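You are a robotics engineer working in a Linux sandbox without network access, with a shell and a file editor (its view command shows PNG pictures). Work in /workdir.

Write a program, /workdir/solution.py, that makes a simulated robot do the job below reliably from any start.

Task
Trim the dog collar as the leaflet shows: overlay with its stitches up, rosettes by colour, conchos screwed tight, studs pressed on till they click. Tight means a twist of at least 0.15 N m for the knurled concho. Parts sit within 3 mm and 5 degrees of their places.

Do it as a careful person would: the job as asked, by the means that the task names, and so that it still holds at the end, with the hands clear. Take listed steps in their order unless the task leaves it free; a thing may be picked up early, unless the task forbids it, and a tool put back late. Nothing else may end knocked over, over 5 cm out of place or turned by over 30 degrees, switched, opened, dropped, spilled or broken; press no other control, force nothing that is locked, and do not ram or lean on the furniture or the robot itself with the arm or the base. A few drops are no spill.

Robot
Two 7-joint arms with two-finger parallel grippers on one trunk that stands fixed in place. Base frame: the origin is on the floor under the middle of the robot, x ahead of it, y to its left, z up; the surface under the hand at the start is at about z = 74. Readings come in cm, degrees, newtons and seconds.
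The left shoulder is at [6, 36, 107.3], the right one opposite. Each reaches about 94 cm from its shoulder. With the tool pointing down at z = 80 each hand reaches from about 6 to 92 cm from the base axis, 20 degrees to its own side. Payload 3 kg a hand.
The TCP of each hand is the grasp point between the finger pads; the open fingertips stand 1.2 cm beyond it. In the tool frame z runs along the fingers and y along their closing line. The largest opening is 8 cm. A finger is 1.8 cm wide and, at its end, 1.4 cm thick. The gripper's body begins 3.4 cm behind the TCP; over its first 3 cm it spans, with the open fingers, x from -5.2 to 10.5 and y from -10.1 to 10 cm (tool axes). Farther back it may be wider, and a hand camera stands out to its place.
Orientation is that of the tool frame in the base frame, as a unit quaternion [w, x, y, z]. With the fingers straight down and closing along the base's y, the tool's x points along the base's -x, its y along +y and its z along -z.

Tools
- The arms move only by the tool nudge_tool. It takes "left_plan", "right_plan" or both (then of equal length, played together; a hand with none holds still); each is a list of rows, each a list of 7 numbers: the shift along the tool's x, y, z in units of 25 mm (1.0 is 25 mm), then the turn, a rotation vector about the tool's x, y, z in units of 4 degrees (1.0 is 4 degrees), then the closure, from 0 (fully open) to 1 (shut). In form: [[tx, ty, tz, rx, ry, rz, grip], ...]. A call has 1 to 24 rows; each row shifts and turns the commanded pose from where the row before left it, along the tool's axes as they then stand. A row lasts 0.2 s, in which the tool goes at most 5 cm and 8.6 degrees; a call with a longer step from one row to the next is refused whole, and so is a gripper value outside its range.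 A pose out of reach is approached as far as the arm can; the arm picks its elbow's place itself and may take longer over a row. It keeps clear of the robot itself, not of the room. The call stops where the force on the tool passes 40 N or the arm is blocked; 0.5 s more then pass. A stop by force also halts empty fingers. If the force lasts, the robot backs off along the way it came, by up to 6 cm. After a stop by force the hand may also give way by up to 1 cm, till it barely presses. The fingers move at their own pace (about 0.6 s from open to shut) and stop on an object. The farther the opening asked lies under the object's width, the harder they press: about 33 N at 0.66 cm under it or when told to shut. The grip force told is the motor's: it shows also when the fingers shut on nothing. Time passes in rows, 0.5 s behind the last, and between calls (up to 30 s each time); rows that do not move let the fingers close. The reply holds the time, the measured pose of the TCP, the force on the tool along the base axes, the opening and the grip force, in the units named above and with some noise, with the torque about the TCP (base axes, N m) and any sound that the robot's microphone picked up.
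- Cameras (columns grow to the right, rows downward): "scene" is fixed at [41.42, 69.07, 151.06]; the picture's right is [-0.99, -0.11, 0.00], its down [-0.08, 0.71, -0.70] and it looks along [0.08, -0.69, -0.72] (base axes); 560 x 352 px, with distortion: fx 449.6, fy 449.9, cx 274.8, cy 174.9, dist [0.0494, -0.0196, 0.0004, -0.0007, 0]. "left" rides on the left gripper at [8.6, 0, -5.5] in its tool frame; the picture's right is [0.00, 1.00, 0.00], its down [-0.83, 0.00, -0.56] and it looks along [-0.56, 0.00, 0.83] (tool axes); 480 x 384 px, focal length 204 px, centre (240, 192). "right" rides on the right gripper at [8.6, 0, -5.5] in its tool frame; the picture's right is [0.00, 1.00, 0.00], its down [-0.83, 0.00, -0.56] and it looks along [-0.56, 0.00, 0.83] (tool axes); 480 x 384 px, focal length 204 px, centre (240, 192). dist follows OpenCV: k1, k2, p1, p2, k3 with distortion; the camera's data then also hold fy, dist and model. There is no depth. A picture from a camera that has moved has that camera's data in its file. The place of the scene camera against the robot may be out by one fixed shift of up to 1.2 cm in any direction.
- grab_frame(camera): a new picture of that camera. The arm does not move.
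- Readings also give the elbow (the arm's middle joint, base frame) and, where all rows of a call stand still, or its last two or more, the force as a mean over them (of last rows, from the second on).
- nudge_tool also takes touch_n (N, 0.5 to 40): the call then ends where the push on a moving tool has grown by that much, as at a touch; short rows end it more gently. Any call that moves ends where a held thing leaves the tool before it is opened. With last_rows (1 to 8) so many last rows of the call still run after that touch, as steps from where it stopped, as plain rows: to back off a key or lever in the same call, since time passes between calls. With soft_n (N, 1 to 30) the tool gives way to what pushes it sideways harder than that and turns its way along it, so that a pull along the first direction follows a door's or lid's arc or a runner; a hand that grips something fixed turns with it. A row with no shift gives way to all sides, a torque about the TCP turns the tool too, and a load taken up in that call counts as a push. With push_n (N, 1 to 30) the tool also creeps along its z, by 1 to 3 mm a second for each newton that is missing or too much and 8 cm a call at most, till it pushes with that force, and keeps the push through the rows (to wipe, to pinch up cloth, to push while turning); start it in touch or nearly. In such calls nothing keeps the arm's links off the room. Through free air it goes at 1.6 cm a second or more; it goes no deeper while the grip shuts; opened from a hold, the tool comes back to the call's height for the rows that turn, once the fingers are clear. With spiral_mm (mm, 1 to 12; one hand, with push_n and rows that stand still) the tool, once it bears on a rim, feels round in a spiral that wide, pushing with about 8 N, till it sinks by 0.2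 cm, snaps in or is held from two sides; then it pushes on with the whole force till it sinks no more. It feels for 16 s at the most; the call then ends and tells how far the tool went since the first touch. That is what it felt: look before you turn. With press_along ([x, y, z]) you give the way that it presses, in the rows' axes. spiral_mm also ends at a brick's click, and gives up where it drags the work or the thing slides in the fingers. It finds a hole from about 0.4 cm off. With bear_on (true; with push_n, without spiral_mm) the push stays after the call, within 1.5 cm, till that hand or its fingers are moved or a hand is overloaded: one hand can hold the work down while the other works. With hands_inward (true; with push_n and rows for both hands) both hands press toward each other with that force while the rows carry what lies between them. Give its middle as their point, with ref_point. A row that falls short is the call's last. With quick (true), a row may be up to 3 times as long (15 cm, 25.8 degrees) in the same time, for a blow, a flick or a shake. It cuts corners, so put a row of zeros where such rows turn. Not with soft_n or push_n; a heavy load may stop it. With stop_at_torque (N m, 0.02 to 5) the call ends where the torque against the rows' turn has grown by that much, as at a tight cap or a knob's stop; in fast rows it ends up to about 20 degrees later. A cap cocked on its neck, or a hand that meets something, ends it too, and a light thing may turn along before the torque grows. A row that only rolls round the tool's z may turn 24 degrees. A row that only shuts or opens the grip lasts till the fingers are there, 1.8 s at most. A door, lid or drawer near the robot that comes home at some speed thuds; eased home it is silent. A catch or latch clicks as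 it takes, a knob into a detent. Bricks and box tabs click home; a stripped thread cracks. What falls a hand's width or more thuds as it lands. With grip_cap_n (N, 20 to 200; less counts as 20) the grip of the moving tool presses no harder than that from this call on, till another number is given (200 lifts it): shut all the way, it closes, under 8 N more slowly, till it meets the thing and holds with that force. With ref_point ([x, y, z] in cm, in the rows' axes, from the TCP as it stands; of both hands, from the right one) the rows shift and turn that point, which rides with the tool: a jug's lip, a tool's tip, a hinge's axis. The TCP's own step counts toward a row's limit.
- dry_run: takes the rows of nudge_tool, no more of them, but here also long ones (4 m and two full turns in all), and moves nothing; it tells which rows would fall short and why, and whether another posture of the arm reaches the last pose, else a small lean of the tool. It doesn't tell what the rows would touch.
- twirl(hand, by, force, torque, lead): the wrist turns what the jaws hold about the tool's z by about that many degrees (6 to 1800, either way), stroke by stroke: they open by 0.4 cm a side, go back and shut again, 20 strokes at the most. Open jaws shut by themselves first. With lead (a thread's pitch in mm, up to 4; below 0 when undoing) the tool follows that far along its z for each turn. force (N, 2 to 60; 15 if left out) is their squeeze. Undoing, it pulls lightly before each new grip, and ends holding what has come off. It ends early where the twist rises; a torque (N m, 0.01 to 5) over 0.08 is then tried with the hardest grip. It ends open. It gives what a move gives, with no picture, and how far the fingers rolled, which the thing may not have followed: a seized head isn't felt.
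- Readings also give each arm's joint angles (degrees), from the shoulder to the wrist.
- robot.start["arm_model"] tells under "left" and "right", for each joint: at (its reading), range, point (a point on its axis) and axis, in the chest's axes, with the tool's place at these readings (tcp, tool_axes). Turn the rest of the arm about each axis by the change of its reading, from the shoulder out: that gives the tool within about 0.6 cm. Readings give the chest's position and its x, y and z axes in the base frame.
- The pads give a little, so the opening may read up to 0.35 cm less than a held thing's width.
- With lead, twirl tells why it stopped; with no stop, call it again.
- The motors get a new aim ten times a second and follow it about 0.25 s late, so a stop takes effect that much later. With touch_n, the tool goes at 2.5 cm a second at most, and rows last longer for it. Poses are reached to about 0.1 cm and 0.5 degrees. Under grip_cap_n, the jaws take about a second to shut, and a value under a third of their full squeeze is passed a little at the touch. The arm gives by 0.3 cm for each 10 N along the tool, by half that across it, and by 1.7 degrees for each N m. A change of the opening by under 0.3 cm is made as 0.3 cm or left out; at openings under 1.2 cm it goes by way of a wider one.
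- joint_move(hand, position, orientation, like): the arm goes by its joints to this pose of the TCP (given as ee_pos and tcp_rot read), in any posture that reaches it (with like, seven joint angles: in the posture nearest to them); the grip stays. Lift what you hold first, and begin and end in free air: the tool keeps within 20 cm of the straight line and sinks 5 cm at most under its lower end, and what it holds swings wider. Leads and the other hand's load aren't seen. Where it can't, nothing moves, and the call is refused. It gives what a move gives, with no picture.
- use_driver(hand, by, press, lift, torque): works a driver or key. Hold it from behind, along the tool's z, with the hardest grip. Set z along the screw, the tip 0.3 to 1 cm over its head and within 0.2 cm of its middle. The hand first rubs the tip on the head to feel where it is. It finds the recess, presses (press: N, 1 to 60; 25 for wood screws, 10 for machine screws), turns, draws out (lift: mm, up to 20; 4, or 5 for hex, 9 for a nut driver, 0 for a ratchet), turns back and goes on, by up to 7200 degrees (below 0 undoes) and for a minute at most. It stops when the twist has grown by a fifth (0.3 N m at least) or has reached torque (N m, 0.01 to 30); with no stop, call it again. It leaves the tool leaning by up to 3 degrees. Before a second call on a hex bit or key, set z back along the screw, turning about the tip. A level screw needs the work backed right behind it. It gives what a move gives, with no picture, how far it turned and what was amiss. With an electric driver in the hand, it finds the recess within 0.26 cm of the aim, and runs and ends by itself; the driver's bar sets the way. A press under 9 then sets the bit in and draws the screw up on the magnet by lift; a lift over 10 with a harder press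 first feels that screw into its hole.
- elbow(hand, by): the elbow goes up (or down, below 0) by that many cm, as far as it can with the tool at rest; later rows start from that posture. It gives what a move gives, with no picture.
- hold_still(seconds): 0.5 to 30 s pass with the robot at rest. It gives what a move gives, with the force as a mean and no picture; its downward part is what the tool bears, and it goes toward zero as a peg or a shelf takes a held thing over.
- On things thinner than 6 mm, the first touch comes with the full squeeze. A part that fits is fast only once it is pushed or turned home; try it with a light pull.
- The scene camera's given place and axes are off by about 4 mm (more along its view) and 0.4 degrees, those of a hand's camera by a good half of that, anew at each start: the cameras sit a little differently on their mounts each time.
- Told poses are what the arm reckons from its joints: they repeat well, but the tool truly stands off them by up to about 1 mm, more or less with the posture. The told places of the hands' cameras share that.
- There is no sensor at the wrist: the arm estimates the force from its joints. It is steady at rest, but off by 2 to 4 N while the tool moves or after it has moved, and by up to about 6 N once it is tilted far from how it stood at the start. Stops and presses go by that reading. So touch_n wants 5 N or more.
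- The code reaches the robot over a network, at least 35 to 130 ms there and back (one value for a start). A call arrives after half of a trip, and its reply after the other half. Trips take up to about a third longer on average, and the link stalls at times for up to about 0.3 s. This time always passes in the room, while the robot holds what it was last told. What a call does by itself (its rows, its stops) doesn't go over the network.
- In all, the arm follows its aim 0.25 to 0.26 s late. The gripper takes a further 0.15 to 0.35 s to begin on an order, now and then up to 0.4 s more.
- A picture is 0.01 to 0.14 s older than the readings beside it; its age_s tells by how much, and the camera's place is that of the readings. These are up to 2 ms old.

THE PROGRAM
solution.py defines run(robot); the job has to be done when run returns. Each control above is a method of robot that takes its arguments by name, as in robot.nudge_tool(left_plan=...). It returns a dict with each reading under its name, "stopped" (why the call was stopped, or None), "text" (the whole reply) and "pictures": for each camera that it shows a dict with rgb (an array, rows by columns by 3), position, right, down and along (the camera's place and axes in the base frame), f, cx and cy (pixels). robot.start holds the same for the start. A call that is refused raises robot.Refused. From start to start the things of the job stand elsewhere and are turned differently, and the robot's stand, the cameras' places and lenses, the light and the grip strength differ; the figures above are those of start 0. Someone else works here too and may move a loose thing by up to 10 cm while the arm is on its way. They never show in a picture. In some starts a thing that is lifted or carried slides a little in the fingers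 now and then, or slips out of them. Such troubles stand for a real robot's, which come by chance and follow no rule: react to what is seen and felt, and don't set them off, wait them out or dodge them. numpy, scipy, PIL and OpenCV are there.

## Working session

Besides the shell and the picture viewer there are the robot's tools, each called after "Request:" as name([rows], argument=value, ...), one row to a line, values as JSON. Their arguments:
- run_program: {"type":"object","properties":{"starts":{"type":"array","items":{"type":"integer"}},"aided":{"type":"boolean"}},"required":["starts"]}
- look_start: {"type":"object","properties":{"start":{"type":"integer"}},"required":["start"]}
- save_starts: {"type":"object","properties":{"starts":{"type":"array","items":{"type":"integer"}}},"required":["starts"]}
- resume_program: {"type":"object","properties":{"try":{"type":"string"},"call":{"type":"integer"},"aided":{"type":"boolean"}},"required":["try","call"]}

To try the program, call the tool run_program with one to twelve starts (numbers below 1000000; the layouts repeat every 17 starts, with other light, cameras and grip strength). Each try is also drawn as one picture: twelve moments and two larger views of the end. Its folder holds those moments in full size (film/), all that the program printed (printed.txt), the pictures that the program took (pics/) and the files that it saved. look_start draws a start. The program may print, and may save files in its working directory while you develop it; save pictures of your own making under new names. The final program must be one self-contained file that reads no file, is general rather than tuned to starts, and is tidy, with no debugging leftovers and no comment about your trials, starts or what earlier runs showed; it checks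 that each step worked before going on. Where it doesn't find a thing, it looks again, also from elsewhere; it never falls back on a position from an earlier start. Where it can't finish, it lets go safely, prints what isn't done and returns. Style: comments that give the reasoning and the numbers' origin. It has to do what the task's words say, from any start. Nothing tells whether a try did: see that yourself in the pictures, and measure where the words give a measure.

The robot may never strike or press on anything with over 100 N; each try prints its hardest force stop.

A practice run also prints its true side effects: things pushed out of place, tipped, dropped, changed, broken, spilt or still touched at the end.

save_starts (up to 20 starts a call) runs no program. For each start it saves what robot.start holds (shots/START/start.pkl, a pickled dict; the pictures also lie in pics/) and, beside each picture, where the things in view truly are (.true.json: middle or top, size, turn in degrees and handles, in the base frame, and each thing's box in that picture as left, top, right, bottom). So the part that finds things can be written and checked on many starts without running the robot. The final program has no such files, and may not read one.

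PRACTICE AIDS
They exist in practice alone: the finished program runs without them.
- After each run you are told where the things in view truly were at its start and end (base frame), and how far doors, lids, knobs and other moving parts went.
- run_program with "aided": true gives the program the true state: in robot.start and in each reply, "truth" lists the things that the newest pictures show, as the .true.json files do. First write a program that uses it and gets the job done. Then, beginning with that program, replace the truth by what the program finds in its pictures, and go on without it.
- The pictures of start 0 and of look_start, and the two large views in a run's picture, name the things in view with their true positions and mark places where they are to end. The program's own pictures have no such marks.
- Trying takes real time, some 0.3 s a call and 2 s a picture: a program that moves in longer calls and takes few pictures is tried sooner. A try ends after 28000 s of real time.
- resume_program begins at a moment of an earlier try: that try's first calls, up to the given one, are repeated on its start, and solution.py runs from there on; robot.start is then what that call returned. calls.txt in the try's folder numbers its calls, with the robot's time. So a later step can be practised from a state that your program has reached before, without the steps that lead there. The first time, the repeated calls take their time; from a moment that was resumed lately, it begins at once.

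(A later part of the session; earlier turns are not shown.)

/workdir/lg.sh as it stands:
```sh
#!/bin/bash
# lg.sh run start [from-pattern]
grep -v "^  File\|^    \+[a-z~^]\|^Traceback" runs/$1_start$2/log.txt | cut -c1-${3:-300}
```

```bash
cd /workdir && cat src/50_arm.py src/60_grasp.py
```

```text
# ---------------------------------------------------------------- the arms
class Trouble(Exception):
    """Something went amiss that a new look and a new attempt may put right."""


class Stuck(Exception):
    """The job can't go on."""


FINGERTIP = 1.2                 # beyond the TCP
FOLDED, REACH = 31.0, 79.5      # from the shoulder, seen from above, with the fingers down
EASY = (42.0, 70.0)             # the stretch that leaves the wrist room to lean
# By the arm's model, the wrist's joints lie so far behind and beside the TCP, and at most so far from the shoulder.
WRIST_BEHIND, WRIST_BESIDE, ARM_LENGTH = 20.7, 8.8, 71.9
TRAVEL = 5.6                    # TCP over the board: the fingertips clear mounted conchos by 1.7 cm

# A part as the fingers hold it: its centre and axis in the tool frame, and the pose it was taken in.
Held = namedtuple("Held", "kind centre axis origin")


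def aim(place, yaw, pitch=0.0):
    """A tool pose with the fingers down. At yaw 0 the camera is on the robot's side; pitch lifts it."""
    return pose(place, turn(yaw * UP) @ np.diag([-1.0, 1.0, -1.0]) @ turn((0, pitch, 0)))


def raised(tool, by):
    return pose(tool[:3, 3] + by * UP, tool[:3, :3])


class Arm:
    def __init__(self, robot, name):
        self.robot, self.name = robot, name
        self.side = 1 if name == "left" else -1
        self.shoulder = np.array([6.0, 36.0 * self.side, 107.3])
        self.reply = robot.start
        self.posture = self.reading("joint angles")
        self.clicked = False
        self.closure = 0.0
        self.held = None                    # what the fingers carry, and their opening on it
        self.held_width = 0.0
        self.correction = np.zeros(6)       # of the camera's place
        self.middle = 0.0                   # of the fingers, from the told TCP along the tool's y
        self.bench = None                   # as this arm reckons it; the two differ by a mm or two

    def reading(self, name):
        return self.reply[f"{self.name}_{name}"]

    @property
    def tool(self):
        w, x, y, z = self.reading("tcp_rot")
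        return pose(self.reading("ee_pos"), Rotation.from_quat([x, y, z, w]).as_matrix()) @ pose((0, self.middle, 0))

    def yaw_of(self, tool):
        """The tool's yaw, counted within the wrist's range: that is wide on the arm's own side."""
        return self.side * ((self.side * (heading(tool[:3, 1]) - 90) + 250) % 360 - 250)

    def usual_yaw(self, strap=None):
        """The yaw at which the fingers close across the collar, with the camera on the arm's own side."""
        return heading((self.bench.collar if strap is None else strap)[:3, 0]) - 90 * self.side

    def stretch(self, point):
        return np.linalg.norm((point - self.shoulder)[:2])

    def strain(self, points):
        """By how much the worst of the points is too near or too far for an easy reach."""
        return max(0, *(max((EASY[0] - s) / 2, s - EASY[1]) for s in map(self.stretch, points)))

    def suits(self, tool):
        """Whether the pose is in reach and leaves the wrist clear of its stop, where it would flip over.

        By the arm's model, joint 6 stands at the stretch less 32 with the fingers down on the table,
        loses 1.7 degrees for each that the hand leans towards the shoulder, and ends at -33.
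        A leaning hand needs some reach to spare, to rise and come upright again.
        """
        place, fingers = tool[:3, 3], tool[:3, 2]
        lean = np.degrees(np.arcsin(fingers[:2] @ unit((place - self.shoulder)[:2])))
        out = place - self.shoulder
        length = np.hypot(out @ fingers - WRIST_BEHIND, np.linalg.norm(np.cross(out, fingers)) - WRIST_BESIDE)
        return (self.stretch(place) > FOLDED and self.stretch(place) - 32 - 1.7 * lean > -15
                and length < ARM_LENGTH + 0.3 - 5 * np.hypot(*fingers[:2]))

    def rows(self, start, end, step, swing=8):
        """Rows from one pose to another, each at most so many cm and degrees long."""
        start, end = (frame @ pose((0, -self.middle, 0)) for frame in (start, end))
        shift = end[:3, 3] - start[:3, 3]
        rotvec = Rotation.from_matrix(start[:3, :3].T @ end[:3, :3]).as_rotvec(degrees=True)
        count = int(max(np.linalg.norm(shift) / step, np.linalg.norm(rotvec) / swing)) + 1
        return [[*map(float, shift @ start[:3, :3] @ turn(rotvec * k / count) / count / 2.5),
                 *map(float, rotvec / count / 4), self.closure] for k in range(count)]

    def play(self, rows, **options):
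        """Run the rows; True if a touch or force stopped them."""
        for first in range(0, len(rows), 24):
            self.reply = self.robot.nudge_tool(**{f"{self.name}_plan": rows[first:first + 24]}, **options)
            self.clicked |= "snap" in (self.reply.get("heard") or "")
            self.check_hold()
            if self.reply["stopped"]:
                return True
        return False

    def check_hold(self):
        if self.held and self.reading("grip_width") < self.held_width - 0.5:
            kind, self.held = self.held.kind, None
            raise Trouble(f"the {kind} slipped out of the fingers")

    def still(self, count=1):
        return [[0, 0, 0, 0, 0, 0, self.closure]] * count

    def move(self, target, step=4.5):
        """Rows start from the measured pose, so that each move also takes out the last one's error."""
        if self.play(self.rows(self.tool, target, step)):
            raise Trouble(f"the {self.name} arm was stopped: {self.reply['stopped']}")
        if np.linalg.norm((self.tool - target)[:3, 3]) > 2.5 or angle_between(self.tool[:3, 2], target[:3, 2]) > 8:
            raise Trouble(f"the {self.name} arm fell short")

    def feel(self, target, force=7, step=0.1):
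        """Move slowly till a touch; the force reading is off by up to 4 N, so 7 N is the least to trust."""
        return self.play(self.rows(self.tool, target, step), touch_n=force)

    def route(self, target):
        """Poses that lead up, across and down, so that the hand passes over everything on the board."""
        start = self.tool
        height = (self.bench.top if self.bench else TABLE_Z + BOARD_THICK) + TRAVEL
        if max(angle_between(frame[:3, 2], -UP) for frame in (start, target)) > 10:
            height += 2.5                             # a leaning hand's body hangs lower than its fingers
        first, last = (raised(frame, max(height - frame[2, 3], 0)) for frame in (start, target))
        yaws = self.yaw_of(start), self.yaw_of(target)
        poses = [first] if first[2, 3] > start[2, 3] + 0.5 else []
        if abs(yaws[1] - yaws[0]) > 140:              # the short way round may be past the wrist's stop
            poses.append(aim((first + last)[:3, 3] / 2, np.mean(yaws)))
        return poses + ([last, target] if last[2, 3] > target[2, 3] + 0.1 else [target])

    def can_reach(self, target):
        if not self.suits(target):
            return False
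        poses = [self.tool] + self.route(target)
        rows = [row for start, end in zip(poses, poses[1:]) for row in self.rows(start, end, 30, 45)]
        return f"{self.name} hand would fall short" not in self.robot.dry_run(**{f"{self.name}_plan": rows})

    def travel(self, target):
        for stop in self.route(target):
            self.move(stop, 2.5 if self.held else 4.5)          # a part that slips out shouldn't be flung far

    def close_in(self, target, height):
        """Come down to this height over the target.

        Friction swallows moves under a mm, so sideways errors are taken out along with the steps down.
        """
        for extra in (1.0, 0.5, 0.0):
            if self.feel(raised(target, height + extra), step=0.4 if extra else 0.25):
                return

    def open(self, width):
        self.held = None
        self.closure = max(1 - width / 8, 0.0)
        self.play(self.still())

    def shut(self):
        self.closure = 1.0
        self.play(self.still(2))

    def grasp(self, kind, width, centre, axis):
        """Shut on a part that is this wide between the fingers, and lift it."""
        self.shut()
        self.held_width = self.reading("grip_width")
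        if not -0.45 < self.held_width - width < 0.2:           # the pads give by up to 0.35
            raise Trouble(f"the fingers didn't get the {kind} by its sides")
        # Closing centres the part between the fingers and squares it to them.
        centre, axis = apply(np.linalg.inv(self.tool), centre), axis @ self.tool[:3, :3]
        square = (0, 1, 0) if abs(axis[1]) > 0.7 else (1, 0, 1)
        self.held = Held(kind, centre * (1, 0, 1), unit(axis * square), self.tool)
        self.move(raised(self.tool, 1.5), step=0.8)

    def look(self):
        # A picture is up to 0.14 s older than its pose, so the arm has to be quite at rest.
        self.play(self.still())
        picture = self.robot.grab_frame(camera=self.name)["pictures"][self.name]
        return View(picture, self.tool, self.reading("grip_width"), self.correction)

    def look_from(self, place, yaw, pitch=0.0):
        """A view past the open fingers from this place of the TCP, or from the nearest one within reach."""
        outward = unit((place - self.shoulder) * (1, 1, 0))
        excess = self.stretch(place) - np.clip(self.stretch(place), FOLDED, REACH)
        self.travel(aim(place - excess * outward, yaw, pitch))
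        self.closure = 0.0
        return self.look()

    def unflip(self):
        """Return to the starting posture if the wrist has turned over, which halves its reach."""
        if abs(self.reading("joint angles")[4]) > 100:
            self.play(self.rows(self.tool, raised(self.tool, TABLE_Z + 24 - self.tool[2, 3]), 3))
            self.reply = self.robot.joint_move(hand=self.name, position=[45, 25 * self.side, TABLE_Z + 30],
                                               orientation=[0, 0, 1, 0], like=self.posture)

    def park(self):
        """Aside and well over the table, out of the other arm's way."""
        self.travel(raised(self.tool, 4))
        self.travel(aim((38, 52 * self.side, 100), 0))


# ---------------------------------------------------------------- planning a grip
Obstacle = namedtuple("Obstacle", "place radius top")
Grip = namedtuple("Grip", "tool opening width")
LEAN_UP, LEAN_DOWN = 52, 28     # pitch at which the gripper's body, or its camera, nearly meets the board
LEVEL = 12                      # a part that tilts less lies flat
STROKE = 2.5                    # how far a part is drawn out of a nook: from the overlay to beyond a rail


@cache
def hand_points(opening):
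    """The hand's lower outline in the tool frame: fingers, body and camera."""
    across = opening / 2 + np.linspace(0, 1.4, 4)
    return np.vstack([grid(span(0.9, 0.45), np.r_[across, -across], [FINGERTIP, 0.4, -0.5]),
                      grid([-5.1], span(10, 1), [-4.3]), grid(span(2.5, 1.25), span(10, 1), [-3.4]),
                      grid([7, 8.8, 10.5], span(2.4, 1.2), [-4.3])])


def skyline(points, bench, obstacles, margin):
    """The height of what lies under the points, with everything widened by the margin."""
    heights = bench.ground(points, margin)
    behind = bench.local(points)[:, 0] + margin - LEAFLET_X
    heights[behind > 0] = bench.top + 1.2 * behind[behind > 0]
    for place, radius, top in obstacles:
        near = np.hypot(*(points - place)[:, :2].T) < radius + margin
        heights[near] = np.maximum(heights[near], top)
    return heights


def headroom(points, bench, obstacles, margin):
    return (points[:, 2] - skyline(points, bench, obstacles, margin)).min()


def signed_tilt(axis, yaw):
    """The part's tilt towards the camera's side of a hand at this yaw."""
    return np.degrees(np.arctan2(axis @ aim((0, 0, 0), yaw)[:3, 0], axis[2]))


def turn_to_rest(tilt, most):
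    """How far to turn a part so that it comes to rest as near upright as it can.

    From 42 degrees the parts drop onto their base (they would topple at 52), and within 14 degrees
    of lying on their side they stay there (a concho falls back on its face at 17).
    """
    for rest, slack in ((0, 42), (90, 14)):
        if tilt - most <= rest + slack:
            return min(tilt - rest, most)
    return 0.0


def approaches(arm, shape, axis):
    """Ways to grip a part that lies so, as (cost, yaw, pitch, width). The cost is in degrees of tilt left."""
    usual, tilt = arm.usual_yaw(), angle_between(axis, UP)
    if tilt <= LEVEL:                                 # a rosette should keep its petals square to the collar
        askew = 0.5 if shape is ROSETTE else 0.05
        return [(askew * abs(off), usual + off, 0, 2 * shape.radius) for off in span(150, 15)]
    inverted = tilt >= 180 - LEVEL
    # The fingers close across the axis; a few degrees off, they turn the part as they shut.
    yaws = ([(usual + off, 0) for off in span(150, 15)] if inverted else
            [(heading(axis) + half + off, 0.7 * abs(off)) for half in span(360, 180) for off in span(14, 7)])
    options = []
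    for (yaw, cost), pitch in product(yaws, range(-LEAN_DOWN, LEAN_UP + 1, 4)):
        lean = 180 if inverted else signed_tilt(axis, yaw)
        most = LEAN_UP - pitch if lean > 0 else LEAN_DOWN + pitch
        done = turn_to_rest(abs(lean), most - 3)      # with a little to spare for the measured poses
        cost += abs(lean) - done + 0.3 * max(done - most + 25, 0) + 0.3 * abs(pitch) + 0.05 * abs(yaw - usual)
        options.append((cost, yaw, pitch, 2 * shape.radius))
    if abs(tilt - 90) < LEVEL:                        # hemmed in at its sides, it is taken by its ends
        options += [(200, heading(axis) + quarter, 0, shape.height) for quarter in (-270, -90, 90, 270)]
    return options


def grips(arm, shape, part, obstacles):
    """Grips that keep the hand clear of everything, the best first."""
    options = [o for o in approaches(arm, shape, part.axis) if -190 < o[1] * arm.side < 65]       # the wrist's range
    # Depth is from the TCP to the wall's middle. A part that stands flat needs the fingertips to end
    # over its base; a tilted one is held the safer the nearer it is to the pads' middle.
    depths = (0.85, 0.92, 1.0, 1.07) if angle_between(part.axis, UP) <= LEVEL else (0.3, 0.5, 0.7, 0.85, 1.0, 1.07)
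    # Tight spots call for less play, smaller margins, and a grip off the fingers' middle.
    fits = [(toll + 40 * abs(aside) + 25 * depth, play, margin, gap, pose((aside, 0, -depth)))
            for toll, play, margin, gap in ((0, 1.0, 0.6, 0.13), (6, 0.8, 0.3, 0.13), (20, 0.6, 0.12, 0.06))
            for aside in (0, 0.25, -0.25, 0.45, -0.45) for depth in depths]
    waist, done = part.centre + shape.waist * part.axis, set()
    for option, (_, play, margin, gap, offset) in sorted(product(options, fits), key=lambda c: c[0][0] + c[1][0]):
        _, yaw, pitch, width = option
        if option not in done:
            tool = aim(waist, yaw, pitch) @ offset
            if not arm.suits(tool):
                done.add(option)
            elif headroom(apply(tool, hand_points(width + play)), arm.bench, obstacles, margin) > gap:
                done.add(option)
                yield Grip(tool, width + play, width)


def strokes(arm, shape, part, obstacles):
    """Poses of the shut fingertips on the part's top, each with a shift that draws it towards open board."""
    bench, circle, path = arm.bench, np.array(directions([90], 30)), np.linspace(0, STROKE, 6)[:, None, None]
    top = np.append((part.centre + shape.waist * part.axis)[:2], part.centre[2] + shape.underside(-part.axis))

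    def roughness(way):                               # of the part's path; the near half is the more open one
        points = (part.centre + path * way + shape.radius * circle).reshape(-1, 3)
        return abs(skyline(points, bench, obstacles, 0.1) - bench.top).mean() + 0.03 * way @ bench.collar[:3, 0]

    # In a nook the fingertips may have to stand off the part's middle. Behind it is best, as a rolling part lags.
    offsets = grid(span(0.55, 0.55), span(1.0, 0.5), [-FINGERTIP])
    for way in sorted(circle, key=roughness)[:5]:
        tools = [aim(top, arm.usual_yaw() + swing) @ pose(offset) for swing in (0, 45, -45, 90, -90) for offset in offsets]
        for tool in sorted(tools, key=lambda tool: np.linalg.norm((tool[:3, 3] - top + 0.6 * way)[:2])):
            if headroom((apply(tool, hand_points(0)) + path * way).reshape(-1, 3), bench, obstacles, 0.1) > 0.05:
                yield tool, pose(STROKE * way)
```

```bash
cd /workdir && cat src/70_job.py
```

```text
# ---------------------------------------------------------------- handling the loose parts
# Where to look for parts from: the TCP in the collar's frame and its height over the board.
LOOKOUTS = {"right": (-12, -13, 18), "left": (-12, 16, 18), "far": (3, 0, 25),
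            "left end": (-12, 28, 20), "right end": (-12, -28, 20), "near": (-14, 2, 24),
            "far left": (2, 22, 18), "far right": (2, -22, 18)}
SURE, FAINT = 0.35, 0.22        # likeness: parts give 0.3 to 1.9, bare ground under 0.1, clutter up to 0.3


def count_near(places, point):
    return sum(np.linalg.norm((place - point)[:2]) < 1.5 for place in places)


class Handler:
    """Knows what lies where, and gets a wanted part upright into a hand. One arm works at a time."""

    def __init__(self, robot):
        self.robot = robot
        self.arms = [Arm(robot, "left"), Arm(robot, "right")]
        self.arm = None             # the one at work; the other waits aside
        self.wanted = None          # the kind of part that is being fetched
        self.loose = []             # parts seen lying about
        self.mounted = []           # parts on the collar: lifting one could lift the collar with it
        self.pegs = []              # that rosettes were taken from
        self.tried = []             # places where a part was to be taken
        self.mistaken = []          # places where a close look found none

    def use(self, arm):
        for other in self.arms:
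            if other is not arm and self.arm in (None, other):
                other.park()
        self.arm = arm
        return arm

    def use_for(self, *points):
        """The arm at work, unless the other reaches these points with clearly more ease."""
        return self.use(min(self.arms, key=lambda arm: arm.strain(points) - 2 * (arm is self.arm)))

    def post(self, number, height=0.0, collar=None):
        return apply(self.arm.bench.collar if collar is None else collar, (0, number * POST_PITCH, height))

    # ------------------------------------------------------------ knowing what lies where
    def survey(self, place):
        """Look down from this place, and take over what shows in place of what was thought to lie there."""
        arm = self.arm if self.arm.stretch(place) < REACH + 4 else self.use_for(place)
        view, bench, seen = arm.look_from(place, 0), arm.bench, []

        def apart(part, place, radius):
            return np.linalg.norm((part.centre - place)[:2]) > max(KINDS[part.kind].shape.radius, radius) + 0.4

        def rank(part):                               # a rosette's peg looks like a stud, but not the other way round
            return part.likeness + 2 * (KINDS[part.kind].shape is ROSETTE and part.likeness > 0.45)

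        parts = [part for part in spot(view, bench) if part.kind != "stud" or not bench.on_jig(part.centre)]
        if self.wanted == "stud":                     # till then the tall posts are bare, and as yellow
            parts += studs_on_jig(view, bench)
        for part in sorted(parts, key=rank, reverse=True):
            metal = KINDS[part.kind].shape is not ROSETTE
            if metal and bench.local(part.centre)[0] > RAIL_X[1]:           # the far half's rests and pegs mimic them
                part = part._replace(likeness=0.6 * part.likeness)
            # The jig's posts, eyelets and buckle pass for parts, so there it takes more, and the ends are left out.
            room, enough = ((((-5, 5), (-18, 21)), SURE) if bench.on_jig(part.centre) else
                            (((TABLE_X, BOARD_X[1]), BOARD_Y), FAINT))
            # Mounted parts stand higher than loose ones, so they seem to lie farther along the line of sight.
            known = [view.on_level(view.project(o.place), part.centre[2]) for o in self.mounted + self.pegs * metal]
            if (part.likeness > enough and bench.within(part.centre, *room)
                    and all(apart(part, place, 0.7 if bench.on_jig(place) else 1.0) for place in known)
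                    and all(apart(part, p.centre, KINDS[p.kind].shape.radius) for p in seen)):
                seen.append(part)
        around = grid((-2, 2), (-2, 2), [0])
        self.loose = seen + [old for old in self.loose if all(apart(old, new.centre, 1.1) for new in seen) and not
                             (view.shows(old.centre + around).all() and unit(old.centre - view.eye)[2] < -0.7)]

    def obstacles(self):
        parts = [Obstacle(p.centre, KINDS[p.kind].shape.radius + 0.2, p.centre[2] + 1.0) for p in self.loose
                 if p.likeness > SURE or p.likeness > FAINT and self.arm.bench.local(p.centre)[0] < 0]
        posts = [Obstacle(self.post(n), 0.3, self.post(n, SHORT_POST if n % 2 else TALL_POST)[2]) for n in range(-5, 6)]
        return parts + posts + self.mounted + self.pegs

    def free_spots(self, near):
        """Places on the board's open near half, well away from its edges and from all parts, the best first."""
        arm, obstacles = self.arm, self.obstacles()

        def cost(spot):
            room = min(np.linalg.norm((spot - o.place)[:2]) - o.radius for o in obstacles)
            return np.linalg.norm((spot - near)[:2]) + 20 * max(5 - room, 0) + 10 * arm.strain([spot])

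        return sorted((arm.bench.at(x, y) for x, y in grid(np.arange(-13.5, -7, 1.5), span(30, 1.5))), key=cost)

    def choose(self, kind, target):
        """The part of this kind to take next: an easy one first, and looking about unless one is sure."""
        def sure(part):
            return part.kind == kind and part.likeness > SURE and not count_near(self.mistaken, part.centre)

        def effort(part):
            awkward = not self.arm.bench.within(part.centre, BOARD_X, BOARD_Y, -1)
            # One that has failed waits till its neighbours are gone; not so on the jig, where it's in the way.
            failures = count_near(self.tried, part.centre) // 2 * (not self.arm.bench.on_jig(part.centre))
            failures += count_near(self.mistaken, part.centre)
            return (np.linalg.norm(part.centre - target) + 40 * awkward + 100 * failures
                    + 1000 * max(SURE - part.likeness, 0) + 50 * (part.likeness < SURE))

        self.wanted = kind
        first = {ROSETTE: "far", CONCHO: "left", STUD: "right"}[KINDS[kind].shape]
        for lookout in sorted(LOOKOUTS, key=lambda name: name != first):
            if any(map(sure, self.loose)):
                break
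            self.survey(self.arm.bench.at(*LOOKOUTS[lookout]))
        parts = [part for part in self.loose if part.kind == kind]
        if not parts:
            raise Trouble(f"no {kind} is to be found")
        return min(parts, key=effort)

    def inspect(self, loose):
        """Look at the part from close by; its pose, and the views."""
        arm, bench, shape = self.arm, self.arm.bench, KINDS[loose.kind].shape
        self.loose = [part for part in self.loose if part is not loose]
        self.tried.append(loose.centre)
        x, y, _ = bench.local(loose.centre)

        def look(dx, dy, swing):                      # beyond x = 11 the gripper's body would near the leaflet
            place = bench.at(min(x + dx, 11), y + dy * arm.side, TRAVEL)
            return arm.look_from(place, arm.usual_yaw() + swing * arm.side)

        # The camera stands 8.6 out from the fingers: the first view is nearly from above.
        views = [look(0, -6.5, 0), look(-4, -2, 0), look(4, -2, 0)]
        part = locate(shape, views, loose.centre, bench.ground)
        if abs(self.settled(shape, part).axis[2]) < 1 or part.axis[2] < 0 and shape is not ROSETTE:
            # Which end is which, and how far it tilts, shows only from all round.
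            more = [look(0, 0, swing) for swing in (-85, 85, 150)]
            views += [view for view in more if not bench.hides(view, part.centre)]
            part = locate(shape, views, loose.centre, bench.ground)
        fixed = [o for o in self.mounted + self.pegs * (shape is not ROSETTE) if o.top + 0.25 > part.centre[2]]
        if (sorted(likeness(shape, view, part) for view in views)[-2] < FAINT
                or any(np.linalg.norm((part.centre - o.place)[:2]) < 1.0 for o in fixed)
                or not any(has_colour(view, bench, loose.kind, part.centre[None])[0] for view in views)):
            self.mistaken.append(loose.centre)
            raise Trouble(f"no loose {loose.kind} lies where one was seen")
        return self.settled(shape, part), views

    def settled(self, shape, part):
        """The part as it has to lie: flat if nearly so, and on the ground if close to it."""
        axis = -part.axis if shape is ROSETTE and part.axis[2] < 0 else part.axis
        if abs(axis[2]) > np.cos(np.radians(LEVEL)):
            axis = UP * np.sign(axis[2])
            resting = self.arm.bench.ground(part.centre, 0) + shape.height / 2
            if abs(part.centre[2] - resting) < 0.3:
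                return Found(np.append(part.centre[:2], resting), axis, part.score)
        return Found(part.centre, axis, part.score)

    # ------------------------------------------------------------ picking up and putting down
    def pick(self, loose):
        arm, shape = self.arm, KINDS[loose.kind].shape
        part, views = self.inspect(loose)
        around = [o for o in self.obstacles() if 0.5 < np.linalg.norm((o.place - part.centre)[:2]) < 16]  # not under it
        grip = next((g for g in islice(grips(arm, shape, part, around), 40) if arm.can_reach(g.tool)), None)
        if grip is None or arm.bench.on_jig(part.centre) and count_near(self.tried, part.centre) % 3 == 0:
            self.rake(shape, part, around)
            raise Trouble(f"the fingers find no room at the {loose.kind}")
        # A last look from right above the grip, as things may be moved while the arm is on its way.
        arm.travel(raised(grip.tool, 3.6))
        arm.open(grip.opening)
        last, better = arm.look(), part
        if not arm.bench.hides(last, part.centre):
            better = self.settled(shape, refine(shape, views + [last], part, turning=abs(part.axis[2]) < 1))
            if likeness(shape, last, better, share=1) < 0.15:
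                raise Trouble(f"the {loose.kind} is gone from its place")
        self.reach_down(pose(grip.tool[:3, 3] + better.centre - part.centre, grip.tool[:3, :3]), loose.kind)
        arm.grasp(loose.kind, grip.width, better.centre, better.axis)
        if shape is ROSETTE and better.centre[2] > arm.bench.top + 0.8 and not arm.bench.on_jig(better.centre):
            self.pegs.append(Obstacle(better.centre, 1.0, better.centre[2] + 0.6))

    def rake(self, shape, part, obstacles):
        """Draw a part out of a nook where the fingers can't get at it. One on the table is too near its edge."""
        arm = self.arm
        for tool, shift in islice(strokes(arm, shape, part, obstacles), 40):
            if arm.bench.within(part.centre, BOARD_X, BOARD_Y) and arm.can_reach(tool):
                arm.travel(raised(tool, 2.5))
                arm.shut()
                arm.move(raised(tool, 0.7), step=1)
                if arm.feel(raised(tool, -0.7)):
                    arm.move(shift @ arm.tool, step=0.25)
                return

    def reach_down(self, tool, kind):
        arm = self.arm
        arm.move(raised(tool, 2.2), step=2)
        if arm.feel(raised(tool, 0.6), step=0.3) or (arm.feel(tool, step=0.2) and arm.tool[2, 3] > tool[2, 3] + 0.25):
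            raise Trouble(f"the fingers met something at the {kind}")

    def resting_poses(self, near):
        """Poses that set the held part on the board, those that leave it nearest to upright first.

        The hand always leans away from the robot, where the wrist has room to bend. So a part that
        tilts away from the camera is set down with its top towards the robot, right for the next grip.
        """
        arm, held = self.arm, self.arm.held
        shape = KINDS[held.kind].shape
        lean = 0 if held.axis[1] else np.degrees(np.arctan2(held.axis[0], -held.axis[2]))     # were the hand upright
        lean += 360 * (lean < -140)
        now = np.degrees(np.arcsin(arm.tool[2, 0]))
        way, limit = (1, LEAN_UP) if lean > 0 else (-1, LEAN_DOWN)
        yaw = arm.yaw_of(arm.tool) if abs(lean) < LEVEL else arm.usual_yaw() + 90 * way * arm.side
        outline, obstacles = hand_points(arm.held_width + 1), self.obstacles()
        for most, spot in product(range(limit, -1, -4), self.free_spots(near)[:80]):
            tool = aim(spot, yaw, now + way * turn_to_rest(way * (lean - now), most - way * now))
            tool[:3, 3] += shape.underside(tool[:3, :3] @ held.axis) * UP - tool[:3, :3] @ held.centre
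            tool = raised(tool, max(spot[2] - apply(tool, outline)[:, 2].min(), 0))     # a finger may land first
            if headroom(apply(tool, outline[outline[:, 2] < -3]), arm.bench, obstacles, 0.8) > 0.05 and arm.suits(tool):
                yield tool

    def put_down(self, near):
        arm, held = self.arm, self.arm.held
        if held.kind == "overlay":
            tool = held.origin
        else:
            tool = next(filter(arm.can_reach, islice(self.resting_poses(near), 40)), held.origin)
        arm.travel(raised(tool, 1.0))
        arm.feel(raised(tool, -0.6))
        arm.open(arm.held_width + 0.9)
        if held.kind != "overlay":
            self.loose.append(Loose(held.kind, apply(arm.tool, held.centre), 2.0))
        arm.play(arm.still(3))
        arm.move(raised(arm.tool, 2.0), step=0.6)

    def fetch(self, kind, target):
        """Get an upright part of this kind into the hand of an arm that reaches the target."""
        for _ in range(6):
            loose = self.choose(kind, target)
            both = min(max(arm.stretch(loose.centre), arm.stretch(target)) for arm in self.arms) <= REACH
            arm = self.use_for(loose.centre, target) if both else self.use_for(loose.centre)
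            self.pick(loose)
            # Held deeper than this, the fingertips would meet the collar before the part is on its post.
            ready = angle_between(arm.held.axis, -UP) < 3 and arm.held.centre[2] > 0.5
            if ready and arm.stretch(target) <= REACH + 1:
                return
            self.put_down(arm.bench.at(-11, 0) if ready else loose.centre)
        raise Trouble(f"the {kind} won't stand upright")

    def clear_hand(self):
        """Set down what the hand still holds, and take the hand up."""
        arm = self.arm
        if arm.held:
            arm.move(raised(arm.tool, 1.5), step=0.8)
            self.put_down(arm.tool[:3, 3])
        arm.open(max(arm.reading("grip_width") + 0.6, 2))
        arm.move(raised(arm.tool, 2), step=1)
        arm.unflip()
```

```bash
cd /workdir && cat src/75_job.py src/80_run.py; cat build.sh xs.py
```

```text
# ---------------------------------------------------------------- the job
# For each part: its seat's height over the collar; how far it drops over its post's tip (a rosette right
# down, the others till thread or catch begins); the most it may then stand over its seat; and the likeness
# halfway between what pictures give with the part on the post and without it.
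Mount = namedtuple("Mount", "seat drop gap likeness")
MOUNTS = {ROSETTE: Mount(OVERLAY_SIZE[2], TALL_POST - OVERLAY_SIZE[2] - 0.1, 0.3, 0.5),
          CONCHO: Mount(OVERLAY_SIZE[2] + ROSETTE.height, 0.3, 0.6, 0.29),
          STUD: Mount(OVERLAY_SIZE[2], 0.4, 0.45, 0.52)}
THREAD_TURN, THREAD_LEAD = 1440, 0.7          # degrees till a concho is home, and mm a turn


class Job(Handler):
    def __init__(self, robot):
        super().__init__(robot)
        self.colours = None
        self.collar = None          # its frame as last seen from the post in hand
        self.lowered = None         # the kind and post of a part that may already be on

    # ------------------------------------------------------------ getting ready
    def prepare(self):
        arm = self.use(self.arms[0])
        for place in ((48, 0, 102), (42, 8, 106), (56, -6, 106)):
            collar = find_jig(arm.look_from(np.array(place), 0))
            if collar is not None:
                break
        else:
            raise Stuck("the collar's jig isn't to be seen")
        for arm in self.arms:
            arm.bench = Bench(collar)
        for arm, lookouts in zip(self.arms, (("far", "left"), ("right",))):
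            self.use(arm)
            for name in lookouts:
                self.survey(arm.bench.at(*LOOKOUTS[name]))
            self.attempt(self.calibrate, arm)
        self.read_colours()

    def calibrate(self, arm):
        """Touch the board for its height, then see the collar from all round."""
        self.use(arm)
        spot, yaw = self.free_spots(arm.bench.at(-8, 0))[0], arm.usual_yaw()
        arm.travel(aim(spot + TRAVEL * UP, yaw))
        arm.shut()
        arm.move(aim(spot + (FINGERTIP + 0.8) * UP, yaw), step=2)
        if not arm.feel(raised(arm.tool, -1.8)):
            raise Trouble("the board wasn't felt where it was seen")
        bench = Bench(raised(arm.bench.collar, arm.tool[2, 3] - FINGERTIP - arm.bench.top))
        arm.travel(aim(bench.at(0, 0, TRAVEL), yaw))
        views = [arm.look()]
        # Turning shows where the camera sits on the hand; two heights show which way it looks.
        views += [arm.look_from(bench.at(0, y * arm.side, height), yaw + swing * arm.side) for y, height, swing in
                  ((2, 8.5, 90), (2, 8.5, 45), (2, 8.5, 0), (2, 8.5, -45), (2, 8.5, -90), (6, TRAVEL, 0))]
        result = calibrate(views, bench.collar)
        if result is None:
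            raise Trouble(f"the {arm.name} camera's views of the collar don't agree")
        arm.correction, arm.bench = result[0], Bench(result[1])
        arm.middle += finger_middle(views[0])

    def read_colours(self):
        """Read the leaflet, pitched so that it shows above the fingers.

        It takes two like readings that name just the rosettes that were seen, or four that don't.
        """
        arm, votes = self.arm, Counter()
        lying = sorted(part.kind for part in self.loose if KINDS[part.kind].shape is ROSETTE and part.likeness > SURE)
        for (x, height), y in product(((0, 24), (2, 21), (-3, 26)), (0, -5, 5)):
            self.colours = read_leaflet(arm.look_from(arm.bench.at(x, y, height), 0, -35), arm.bench)
            if self.colours:
                votes[self.colours] += 1 + (sorted(self.colours) == lying)
                if votes[self.colours] >= 4:
                    return
        raise Stuck("the leaflet can't be read")

    # ------------------------------------------------------------ over the posts
    def see_collar(self):
        """Measure the collar from where the hand is, so that the arm's errors there cancel."""
        arm, here = self.arm, self.arm.tool
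        self.collar = track_seams(arm.look(), arm.bench.collar, COLLAR_SEAMS)
        for change in ((-3, 0, -1, 0, 0, 0), (0, 0, -2, 0, 0, 30), (0, 0, -2, 0, 0, -30)):
            if self.collar is None:
                arm.move(moved(here, change), step=1.5)
                self.collar = track_seams(arm.look(), arm.bench.collar, COLLAR_SEAMS)
                arm.move(here, step=1.5)
        if self.collar is None:
            raise Stuck("the collar is no longer in its place")

    def thread_on(self, first_touch, depth):
        """Lower the held part from where it meets a post's tip; True if it sank about this deep."""
        arm = self.arm

        def sunk():
            return first_touch[2, 3] - arm.tool[2, 3]

        arm.close_in(first_touch, 0.3)
        arm.feel(raised(first_touch, -depth - 0.15))
        if -0.35 < sunk() < depth - 0.13:             # any higher, it stands on something other than the tip
            arm.play(arm.still(3), push_n=8, spiral_mm=4)
        return sunk() > max(depth - 0.2, depth / 2)   # the part's height in the fingers is known to 0.15

    def over(self, post, height):
        return aim(self.post(post, height, self.collar), self.arm.usual_yaw(self.collar))

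    def gap_under(self, shape, post):
        """Rise and look how far the part stands over its seat, to about a mm; None if it isn't on the post."""
        arm, mount = self.arm, MOUNTS[shape]
        centre = self.post(post, mount.seat + shape.height / 2, self.collar)
        arm.move(raised(arm.tool, 1.5), step=0.8)
        for swing in (0, 45, -45):                    # from some sides a shiny wall only mirrors its ground
            arm.travel(self.over(post, mount.seat + shape.height + 3.6) @ pose((0, 0, 0), turn(swing * UP)))
            view = arm.look()
            shifts = grid([0], span(0.12, 0.03), span(0.9, 0.02)) @ arm.tool[:3, :3].T
            seen = best_shift(shape, [view], centre, UP, shifts, 0.7)
            gap = (seen.centre - centre)[2]
            if likeness(shape, view, seen, share=1) > mount.likeness and -0.35 < gap < mount.gap:
                return gap
        return None

    # ------------------------------------------------------------ the overlay
    def take_overlay(self):
        """Pick the overlay up by its middle."""
        for x, y in ((4, 0), (0, 6), (0, -6), (-8, 0), (-14, 0)):
            strap = find_overlay(self.arm.look_from(self.arm.bench.at(x, y, 25), 0), self.arm.bench)
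            if strap is not None:
                break
        else:
            raise Trouble("the overlay isn't to be seen")
        arm = self.use_for(strap[:3, 3], self.post(0))
        bench = arm.bench
        arm.travel(aim(bench.at(0, 0, TRAVEL), arm.usual_yaw()))          # the overlay will hide the collar here
        self.see_collar()
        # The leaflet leans over the board's far edge, within the gripper's half width of the overlay.
        # So the hand stays back, opened wide, and its far finger draws the overlay along the rests.
        back = np.clip(bench.local(strap[:3, 3])[0] - 11.5, 0, 1.5)
        arm.open(OVERLAY_SIZE[0] + 1.0 + 2 * back)

        def grip_on(frame):
            return aim(apply(frame, (-back, 0, FINGERTIP - OVERLAY_SIZE[2] - 0.15)), arm.usual_yaw(frame))

        for height in (5, 4):
            arm.travel(raised(grip_on(strap), height))
            strap = track_overlay(arm.look(), strap)
            if strap is None:
                raise Trouble("the overlay's holes and stitches aren't where it was seen")
        grip = grip_on(strap)
        grip[2, 3] = max(grip[2, 3], bench.top + FINGERTIP + 0.06)
        self.reach_down(grip, "overlay")
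        arm.open(OVERLAY_SIZE[0] + 0.5)
        arm.grasp("overlay", OVERLAY_SIZE[0], strap[:3, 3], UP)

    def mount_overlay(self):
        self.take_overlay()
        arm, seat = self.arm, raised(self.collar, OVERLAY_SIZE[2])
        # A third of a degree uses up the holes' play at the outer posts, so the later tries feel for it.
        for twist in (0, 0, 0.3, -0.3):
            arm.travel(aim(arm.bench.at(0, 0, TRAVEL), arm.usual_yaw()))
            strap = track_overlay(arm.look(), pose(apply(arm.tool, arm.held.centre), seat[:3, :3]))
            if strap is None:
                raise Trouble("the overlay has shifted in the fingers")
            tool = moved(seat, (0, 0, 0, 0, 0, twist)) @ np.linalg.inv(strap) @ arm.tool
            if self.thread_on(raised(tool, TALL_POST), TALL_POST - 0.25):     # then the fingertips meet the collar
                break
        else:
            raise Trouble("the overlay doesn't go over the posts")
        arm.open(OVERLAY_SIZE[0] + 0.9)
        arm.move(raised(arm.tool, 4.5), step=1.5)
        strap = track_seams(arm.look(), seat, OVERLAY_SEAMS)
        if strap is None or np.linalg.norm((strap - seat)[:3, 3]) > 0.25:
            raise Trouble("the overlay doesn't lie flat on the collar")

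    # ------------------------------------------------------------ rosettes, conchos and studs
    def mount(self, kind, post):
        """Bring a part onto its post, unless an earlier attempt has left one there, and fasten it."""
        shape = KINDS[kind].shape
        if self.lowered != (kind, post) or not self.still_on(shape, post):
            self.set_on(kind, post)
        centre = self.post(post, MOUNTS[shape].seat + shape.height / 2)
        self.mounted.append(Obstacle(centre, shape.radius, centre[2] + shape.height / 2))
        self.loose = [part for part in self.loose if np.linalg.norm((part.centre - centre)[:2]) > 0.9]
        if shape is CONCHO:
            self.tighten(post)
        if shape is STUD:
            self.press(post)

    def hover(self, post, height, offset=np.eye(4)):
        self.collar = self.arm.bench.collar
        self.arm.travel(self.over(post, height) @ offset)
        self.see_collar()

    def still_on(self, shape, post):
        self.use_for(self.post(post)).open(8)
        self.hover(post, TRAVEL)
        return self.gap_under(shape, post) is not None

    def set_on(self, kind, post):
        """Fetch a part, drop it over its post and see that it sits there."""
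        self.fetch(kind, self.post(post))
        arm, shape = self.arm, KINDS[kind].shape
        tip, offset = (SHORT_POST if post % 2 else TALL_POST) + shape.height / 2, pose(-arm.held.centre)
        self.lowered = kind, post                     # even one that slips on the way may land on its post
        for each in self.arms:
            each.clicked = False
        self.hover(post, tip + 2.0, offset)
        if not self.thread_on(self.over(post, tip) @ offset, MOUNTS[shape].drop) and not arm.clicked:
            raise Trouble(f"the {kind} doesn't go on its post")
        arm.open(2 * shape.radius + 0.9)
        if self.gap_under(shape, post) is None and not arm.clicked:
            raise Trouble(f"the {kind} doesn't sit on its post")

    def vacant(self, kind):
        """The fingers have the last word: where they find no part, the next attempt fetches one."""
        self.lowered = None
        self.mounted.pop()
        return Trouble(f"the fingers find no {kind} on the post")

    def tighten(self, post):
        """Screw a concho home. The fingertips stay 2.5 mm over the short posts, which their circle crosses."""
        arm, turned = self.arm, 0
        grip = self.over(post, SHORT_POST + FINGERTIP + 0.25)
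        arm.travel(raised(grip, 2.2))
        # A third over the 0.15 N m asked, as the wrist only estimates it; less if the pads slip before that.
        for torque in [0.2] * 6 + [0.17]:
            # The hand creeps up by as much as 0.6 mm a stroke, so it's set anew after every three.
            arm.open(2 * CONCHO.radius + 0.9)
            self.reach_down(grip, "concho")
            arm.shut()
            if arm.reading("grip_width") < CONCHO.radius:
                raise self.vacant("concho")
            arm.reply = self.robot.twirl(hand=arm.name, by=450, force=15, torque=torque, lead=THREAD_LEAD)
            turned += arm.reply.get("fingers rolled", 0)
            if "rose to the torque" in arm.reply["text"]:
                break
        else:
            raise Trouble("the concho doesn't come tight")
        arm.open(2 * CONCHO.radius + 0.9)
        # A concho that has caught askew binds early and high. Home, it stands 3 mm lower than loose.
        gap = self.gap_under(CONCHO, post)
        if turned < THREAD_TURN - 90 and (gap is None or gap > 0.2):
            raise Trouble("the concho isn't down on its rosette")

    def press(self, post):
        """Press a stud home with the shut fingertips; a grip on its smooth wall can slip before the click."""
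        arm = self.arm
        if any(each.clicked for each in self.arms):
            return
        top = self.over(post, MOUNTS[STUD].seat + STUD.height + FINGERTIP)
        arm.travel(raised(top, 2.4))
        arm.shut()
        arm.move(raised(top, 0.8), step=1)
        if not arm.feel(raised(top, -0.5)) and arm.tool[2, 3] < top[2, 3] - 0.35 and not arm.clicked:
            raise self.vacant("stud")
        # The arm gives 0.3 cm for 10 N, so each row adds about 6 N. The studs click at about 20 N.
        for _ in range(8):
            if not arm.clicked and arm.reading("force")[2] < 30:
                arm.play([[0, 0, 0.08, 0, 0, 0, arm.closure]])
        arm.move(raised(top, 1.0), step=1)
        if not arm.clicked:
            raise Trouble("the stud doesn't click")

    # ------------------------------------------------------------ the whole
    def attempt(self, step, *arguments):
        """Do a step; after a mishap clear the hand, look where things now lie, and do it again."""
        for repeat in range(10):
            try:
                if repeat:
                    place = self.arm.tool[:3, 3]
                    self.clear_hand()
                    self.survey(np.append(place[:2] - (3, 0), self.arm.bench.top + 19))
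                return step(*arguments)
            except Trouble as trouble:
                reason = str(trouble)
                print(f"Once more: {reason}.")
        raise Stuck(reason)

    def lay_overlay(self):
        self.attempt(self.mount_overlay)

    def set_rosettes(self):
        for post, kind in zip(TALL_POSTS[::-1], self.colours):
            self.attempt(self.mount, kind, post)

    def screw_conchos(self):
        for post in TALL_POSTS:
            self.attempt(self.mount, "concho", post)

    def press_studs(self):
        for post in SHORT_POSTS:
            self.attempt(self.mount, "stud", post)

    def withdraw(self):
        """Leave nothing in the hand, and the hand clear of the work. What can't be set down is let go of."""
        arm = self.arm
        for step in [self.clear_hand] * bool(arm.held) + [lambda: arm.open(max(arm.reading("grip_width") + 0.6, 2)), arm.park]:
            try:
                step()
            except (Trouble, self.robot.Refused) as trouble:
                print(f"While withdrawing: {trouble}.")


def run(robot):
    job = Job(robot)
    stages = [("reading the leaflet", job.prepare), ("the overlay", job.lay_overlay), ("the rosettes", job.set_rosettes),
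              ("the conchos", job.screw_conchos), ("the studs", job.press_studs)]
    try:
        while stages:
            stages[0][1]()
            stages.pop(0)
        print("The collar is trimmed.")
    except (Stuck, Trouble, robot.Refused) as reason:
        print(f"Not finished: {', '.join(name for name, _ in stages)}. The reason: {reason}.")
    job.withdraw()
#!/bin/bash
cd /workdir; cat src/[1-7]*.py dev_log.py dev_tail.py $1 > solution.py; python3 -c "import solution"
import random
DROPS = {'rosette': [2, 5], 'concho': [2, 4, 7], 'stud': [2, 3, 5, 6, 8, 9]}
ST = dict(count={}, rng=None, tight=0)
_h0 = Job.hover
def _h(self, post, height, offset=np.eye(4)):
    arm = self.arm
    if arm.held:
        rng = ST['rng'] = ST['rng'] or random.Random(str(self.robot.start['left_ee_pos']) + str(arm.correction) + SEED)
        k = arm.held.kind.split()[-1]; ST['count'][k] = ST['count'].get(k, 0) + 1
        if ST['count'][k] in DROPS[k]:
            w = {'rosette': 3, 'concho': 2.2, 'stud': 1.4}[k]
            x, y = rng.uniform(-w, w), post * POST_PITCH + rng.uniform(-w, w)
            pitch = 0 if k == 'rosette' else rng.choice([0, 20, 35])
            arm.travel(aim(arm.bench.at(x, y, 0.45 + 2.6 + 1.2), arm.usual_yaw(), 0)); arm.move(aim(arm.tool[:3, 3], arm.usual_yaw(), pitch))
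            print('DROP', arm.held.kind, 'at %.1f %.1f' % (x, y), pitch)
            arm.open(arm.held_width + 0.7); arm.play(arm.still(3))
            raise Trouble('induced drop')
    return _h0(self, post, height, offset)
Job.hover = _h
_t0 = Job.tighten
def _t(self, post):
    ST['tight'] += 1
    if ST['tight'] <= REAL: _t0(self, post)
Job.tighten = _t
_a0 = Job.attempt
def _a(self, *a):
    try: return _a0(self, *a)
    except Stuck as e:
        print('Stuck', e, a[1:]); ST['stuck'] = ST.get('stuck', 0) + 1
        if ST['stuck'] > 1: raise
        self.clear_hand()
Job.attempt = _a
_wrap(Job, 'rake', lambda j, r, a, k: _p(j, 'raked', j.arm.bench.local(a[1].centre), '->', j.arm.bench.local(j.arm.tool[:3, 3]), j.arm.reading('force')))
SEED, REAL = 'a', 0
```

```bash
cd /workdir && cat t_v.py t_e.py; ls -t *.pkl | head; cat ev.sh; cat rd.py
```

```text
from t_z import *
from multiprocessing import Pool
import sys
C=pickle.load(open('cases.pkl','rb'))
import os
K=float(os.environ.get('K',0)); _ef=View.edge_field
def ef(self,blur):
    if not self._fields:
        L=np.log(self.rgb+25); old=self.rgb; self.rgb=np.exp(L+K*(L-L.mean(-1,keepdims=True)))-25; _ef(self,0); self.rgb=old
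    return _ef(self,blur)
View.edge_field=ef
C=[I for i,I in enumerate(C) if I['r']>'015' and os.environ.get('KIND','') in I['kind'] and (I['ttilt']>5 or I['k']>3 or i%int(sys.argv[2])==0)]
def one(I):
    vs,b=views_of(I); shape=KINDS[I['kind']].shape; out=[]
    for V in ([vs[:3],vs] if I['k']>3 else [vs]):
        F=locate(shape,V,I['true']+(0.2,-0.2,0.1),b.ground)
        out.append((tuple(F),[(angle_between(f.axis,UP),f.score,shape.clearance(f.centre,f.axis,b.ground),np.ptp(b.ground(f.centre+(shape.radius+0.8)*CIRCLE))==0,np.linalg.norm(f.centre-I['true'])) for f in locate.__globals__['LAST']]))
    return I,out
with Pool(2) as P: X=P.map(one,C)
pickle.dump(X,open(sys.argv[1],'wb'))
import pickle,sys,numpy as np
X=pickle.load(open(sys.argv[1],'rb'))
def ev(DA,DD,DC,show=False,DB=.15):
    bad=[0,0,0]
    for I,out in X:
        ros='ros' in I['kind']; r=[]
        for F,opts in out:
            def cr(o):
                t,s,g,even,_=o; d=0 if t in(0,180) or min(t,180-t)<0.01 else DA if not ros and abs(t-90)<7 else DD if I['kind']=='stud' and t>120 else DC if even else DB
                return s-(d+.5*np.clip(abs(g)-.15,0,.3)+max(-g-.3,0))*abs(s)
            o=max(opts,key=cr); t=min(o[0],180-o[0]) if ros else o[0]
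            tr=[q for q in opts if abs((min(q[0],180-q[0]) if ros else q[0])-I['ttilt'])<9]
            r.append((t,o[1],max([q[1] for q in tr]+[0]),o[4]))
        first=r[0][0]<12 and I['ttilt']>14; last=abs(r[-1][0]-I['ttilt'])>12 and (len(r)>1 or first) or r[-1][3]>.4
        bad[0]+=int(first); bad[1]+=int(last); bad[2]+=int(r[0][0]>12 and I['ttilt']<5)
        if show and (first or last or r[0][0]>12 and I['ttilt']<5): print(I['r'],I['n'],I['kind'],I['ttilt'],[tuple(np.round(x,2).tolist()) for x in r])
    return bad
print(len(X),ev(.05,.15,.3,True))
for a in (0,.05,.1): print(a,[ev(a,d,c) for d in (.15,.25) for c in (.15,.3)])
loc2.pkl
loc1.pkl
cases.pkl
rows.pkl
cal.pkl
#!/bin/bash
# ev.sh run start from to [width]: the lines between two calls, without surveys
./lg.sh $1 $2 300 | sed 's/ [0-9][0-9]:[0-9][0-9] / /; s/j56.*//; s/Once more://; s/TRUE [a-z]* [a-z]*//; s/  */ /g' | awk -v a=$3 -v b=$4 '{ if (match($0,/^ ?#[0-9]+/)) { n=substr($0,RSTART,RLENGTH); gsub(/[ #]/,"",n); n+=0 } if (n>=a && n<=b) print }' | grep -v " cal \|heard" | grep -v "${6:- loose [a-z][a-z][a-z](\| loose $}" | cut -c1-${5:-140}
from devv import *
import re
def nums(s): return np.array([float(x) for x in re.findall(r'-?\d+\.?\d*(?:e-?\d+)?',s)])
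class Run:
    def __init__(s,r):
        s.r=r; calls=[l.split() for l in open(f'runs/{r}/calls.txt')]
        g=[int(c[0]) for c in calls if 'grab_frame' in c]
        p=sorted([f for f in glob.glob(f'runs/{r}/pics/*.png') if '/000' not in f], key=lambda f:int(re.findall(r'(\d+)_\w+\.png',f)[0]))
        s.pic=dict(zip(g[-len(p):],p)); s.log=open(f'runs/{r}/log.txt').read().split('\n'); s.cal={}
        for l in s.log:
            m=re.search(r' ([lr]) cal \[(.*?)\] mid (\S+) \[(.*?)\] yaw (\S+)',l)
            if m: s.cal[m[1]]=(nums(m[2]),float(m[3]),Bench(pose(nums(m[4]),turn(float(m[5])*UP))))
    def view(s,n,w=8):
        f=s.pic[n]; a='l' if 'left' in f else 'r'; v=VF(f,w,s.cal[a][0]); v.bench=s.cal[a][2]; return v
    def before(s,n,k): return [c for c in s.pic if c<=n][-k:]
    def after(s,n): return [c for c in s.pic if c>n][0]
    def inspects(s):
        for l in s.log:
            m=re.match(r'#(\d+) .* inspect (.*?) \[(.*?)\] tilt (\S+) hd (\S+) .* d=\[(.*?)\] tilt (\S+) yaw (\S+)',l)
            if m: yield dict(n=int(m[1]),kind=m[2],found=nums(m[3]),tilt=float(m[4]),hd=float(m[5]),true=nums(m[3])+nums(m[6]),ttilt=float(m[7]),tyaw=float(m[8]))
def crop(view,c,rad=2.2,size=240):
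    p=view.project(c); r=204/view.depth(c)*rad; k=size/(2*r)
    M=np.array([[k,0,size/2-k*p[0]],[0,k,size/2-k*p[1]]]); return cv2.warpAffine(view.rgb[...,::-1].astype('u1'),M,(size,size),flags=cv2.INTER_CUBIC)
```

```bash
cd /workdir && ls -la loc*.pkl && sed -i 's/^print(len(X),ev(.05,.15,.3,True))/print(len(X),ev(.05,.15,.15,True))/' t_e.py && python3 t_e.py loc1.pkl | cut -c1-200
```

```text
-rw-r--r-- 1 agent agent 276965 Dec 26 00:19 loc1.pkl
-rw-r--r-- 1 agent agent 118924 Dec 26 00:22 loc2.pkl
016_start12 1017 stud 0.0 [(180.0, 3.81, 3.61, 0.4), (0.0, 3.94, 3.97, 0.14)]
016_start5 146 concho 53.0 [(54.79, 8.11, 8.11, 0.1), (126.61, 8.2, 8.2, 0.39)]
017_start41 616 concho 0.0 [(180.0, 7.17, 7.4, 0.43), (180.0, 6.57, 7.15, 0.44)]
019_start24 1178 stud 0.0 [(154.57, 5.3, 3.49, 0.3), (0.0, 3.77, 3.98, 0.08)]
019_start24 1224 stud 127.0 [(0.0, 3.75, 3.41, 0.15)]
019_start24 1279 stud 90.0 [(150.97, 6.31, 5.34, 0.42), (149.5, 4.38, 3.69, 0.42)]
019_start24 1679 stud 90.0 [(29.25, 5.7, 4.34, 0.12), (0.0, 3.67, 3.52, 0.15)]
168 [1, 5, 3]
0 [[1, 5, 3], [2, 6, 3], [1, 5, 3], [3, 6, 3]]
0.05 [[1, 5, 3], [2, 6, 3], [1, 5, 3], [3, 6, 3]]
0.1 [[1, 5, 3], [2, 6, 3], [1, 5, 3], [3, 6, 3]]
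```

```bash
cd /workdir && ./ev.sh 019 24 1600 2300 170 | head -90
```

```text
#1618 t1903 l sat -3 -0.24 [0.53] d=[ 0.1 -0.9 0.04] tilt 90 yaw -106.0
 the stud doesn't click.
#1651 t1940 l sat -3 None [0.4, 0.32, 0.34] d=[ 0.1 -0.9 0.04] tilt 90 yaw -106.0
#1679 t1975 l inspect stud [62.34 1.14 76.01] tilt 0 hd 0 [0.82 0.65 0.75 0.65 0.59 0.52] d=[-0.04 0.16 -0.01] tilt 90 yaw -153.0
#1691 t1992 l pick [-0.03 -0. 0.72] [ 0. 0. -1.] yaw -165 pitch 0 w 1.2 42.0 
DROP stud at 0.6 -8.7 0
 induced drop.
#1716 t2022 l sat -3 None [0.36, 0.29, 0.29] d=[ 0.1 -0.9 0.04] tilt 90 yaw -106.0
 no loose stud lies where one was seen.
#1754 t2064 l sat -3 None [0.39, 0.27, 0.33] d=[ 0.1 -0.9 0.04] tilt 90 yaw -106.0
 the left arm fell short.
#1795 t2117 l sat -3 None [0.39, 0.2, 0.36] d=[ 0.1 -0.9 0.04] tilt 90 yaw -106.0
 the left arm fell short.
#1824 t2151 l sat -3 None [0.49, 0.13, 0.33] d=[ 0.1 -0.9 0.04] tilt 90 yaw -106.0
 the left arm fell short.
#1853 t2186 l sat -3 None [0.48, 0.15, 0.3] d=[ 0.1 -0.9 0.04] tilt 90 yaw -106.0
 the left arm fell short.
#1873 t2208 l sat -3 None [0.52, 0.08, 0.21] d=[ 0.1 -0.9 0.04] tilt 90 yaw -106.0
 the left arm fell short.
#1902 t2242 l sat -3 None [0.43, 0.21, 0.22] d=[ 0.1 -0.9 0.04] tilt 90 yaw -106.0
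 no loose stud lies where one was seen.
Stuck no loose stud lies where one was seen ('stud', -3)
<run_path>.Stuck: no loose stud lies where one was seen
```

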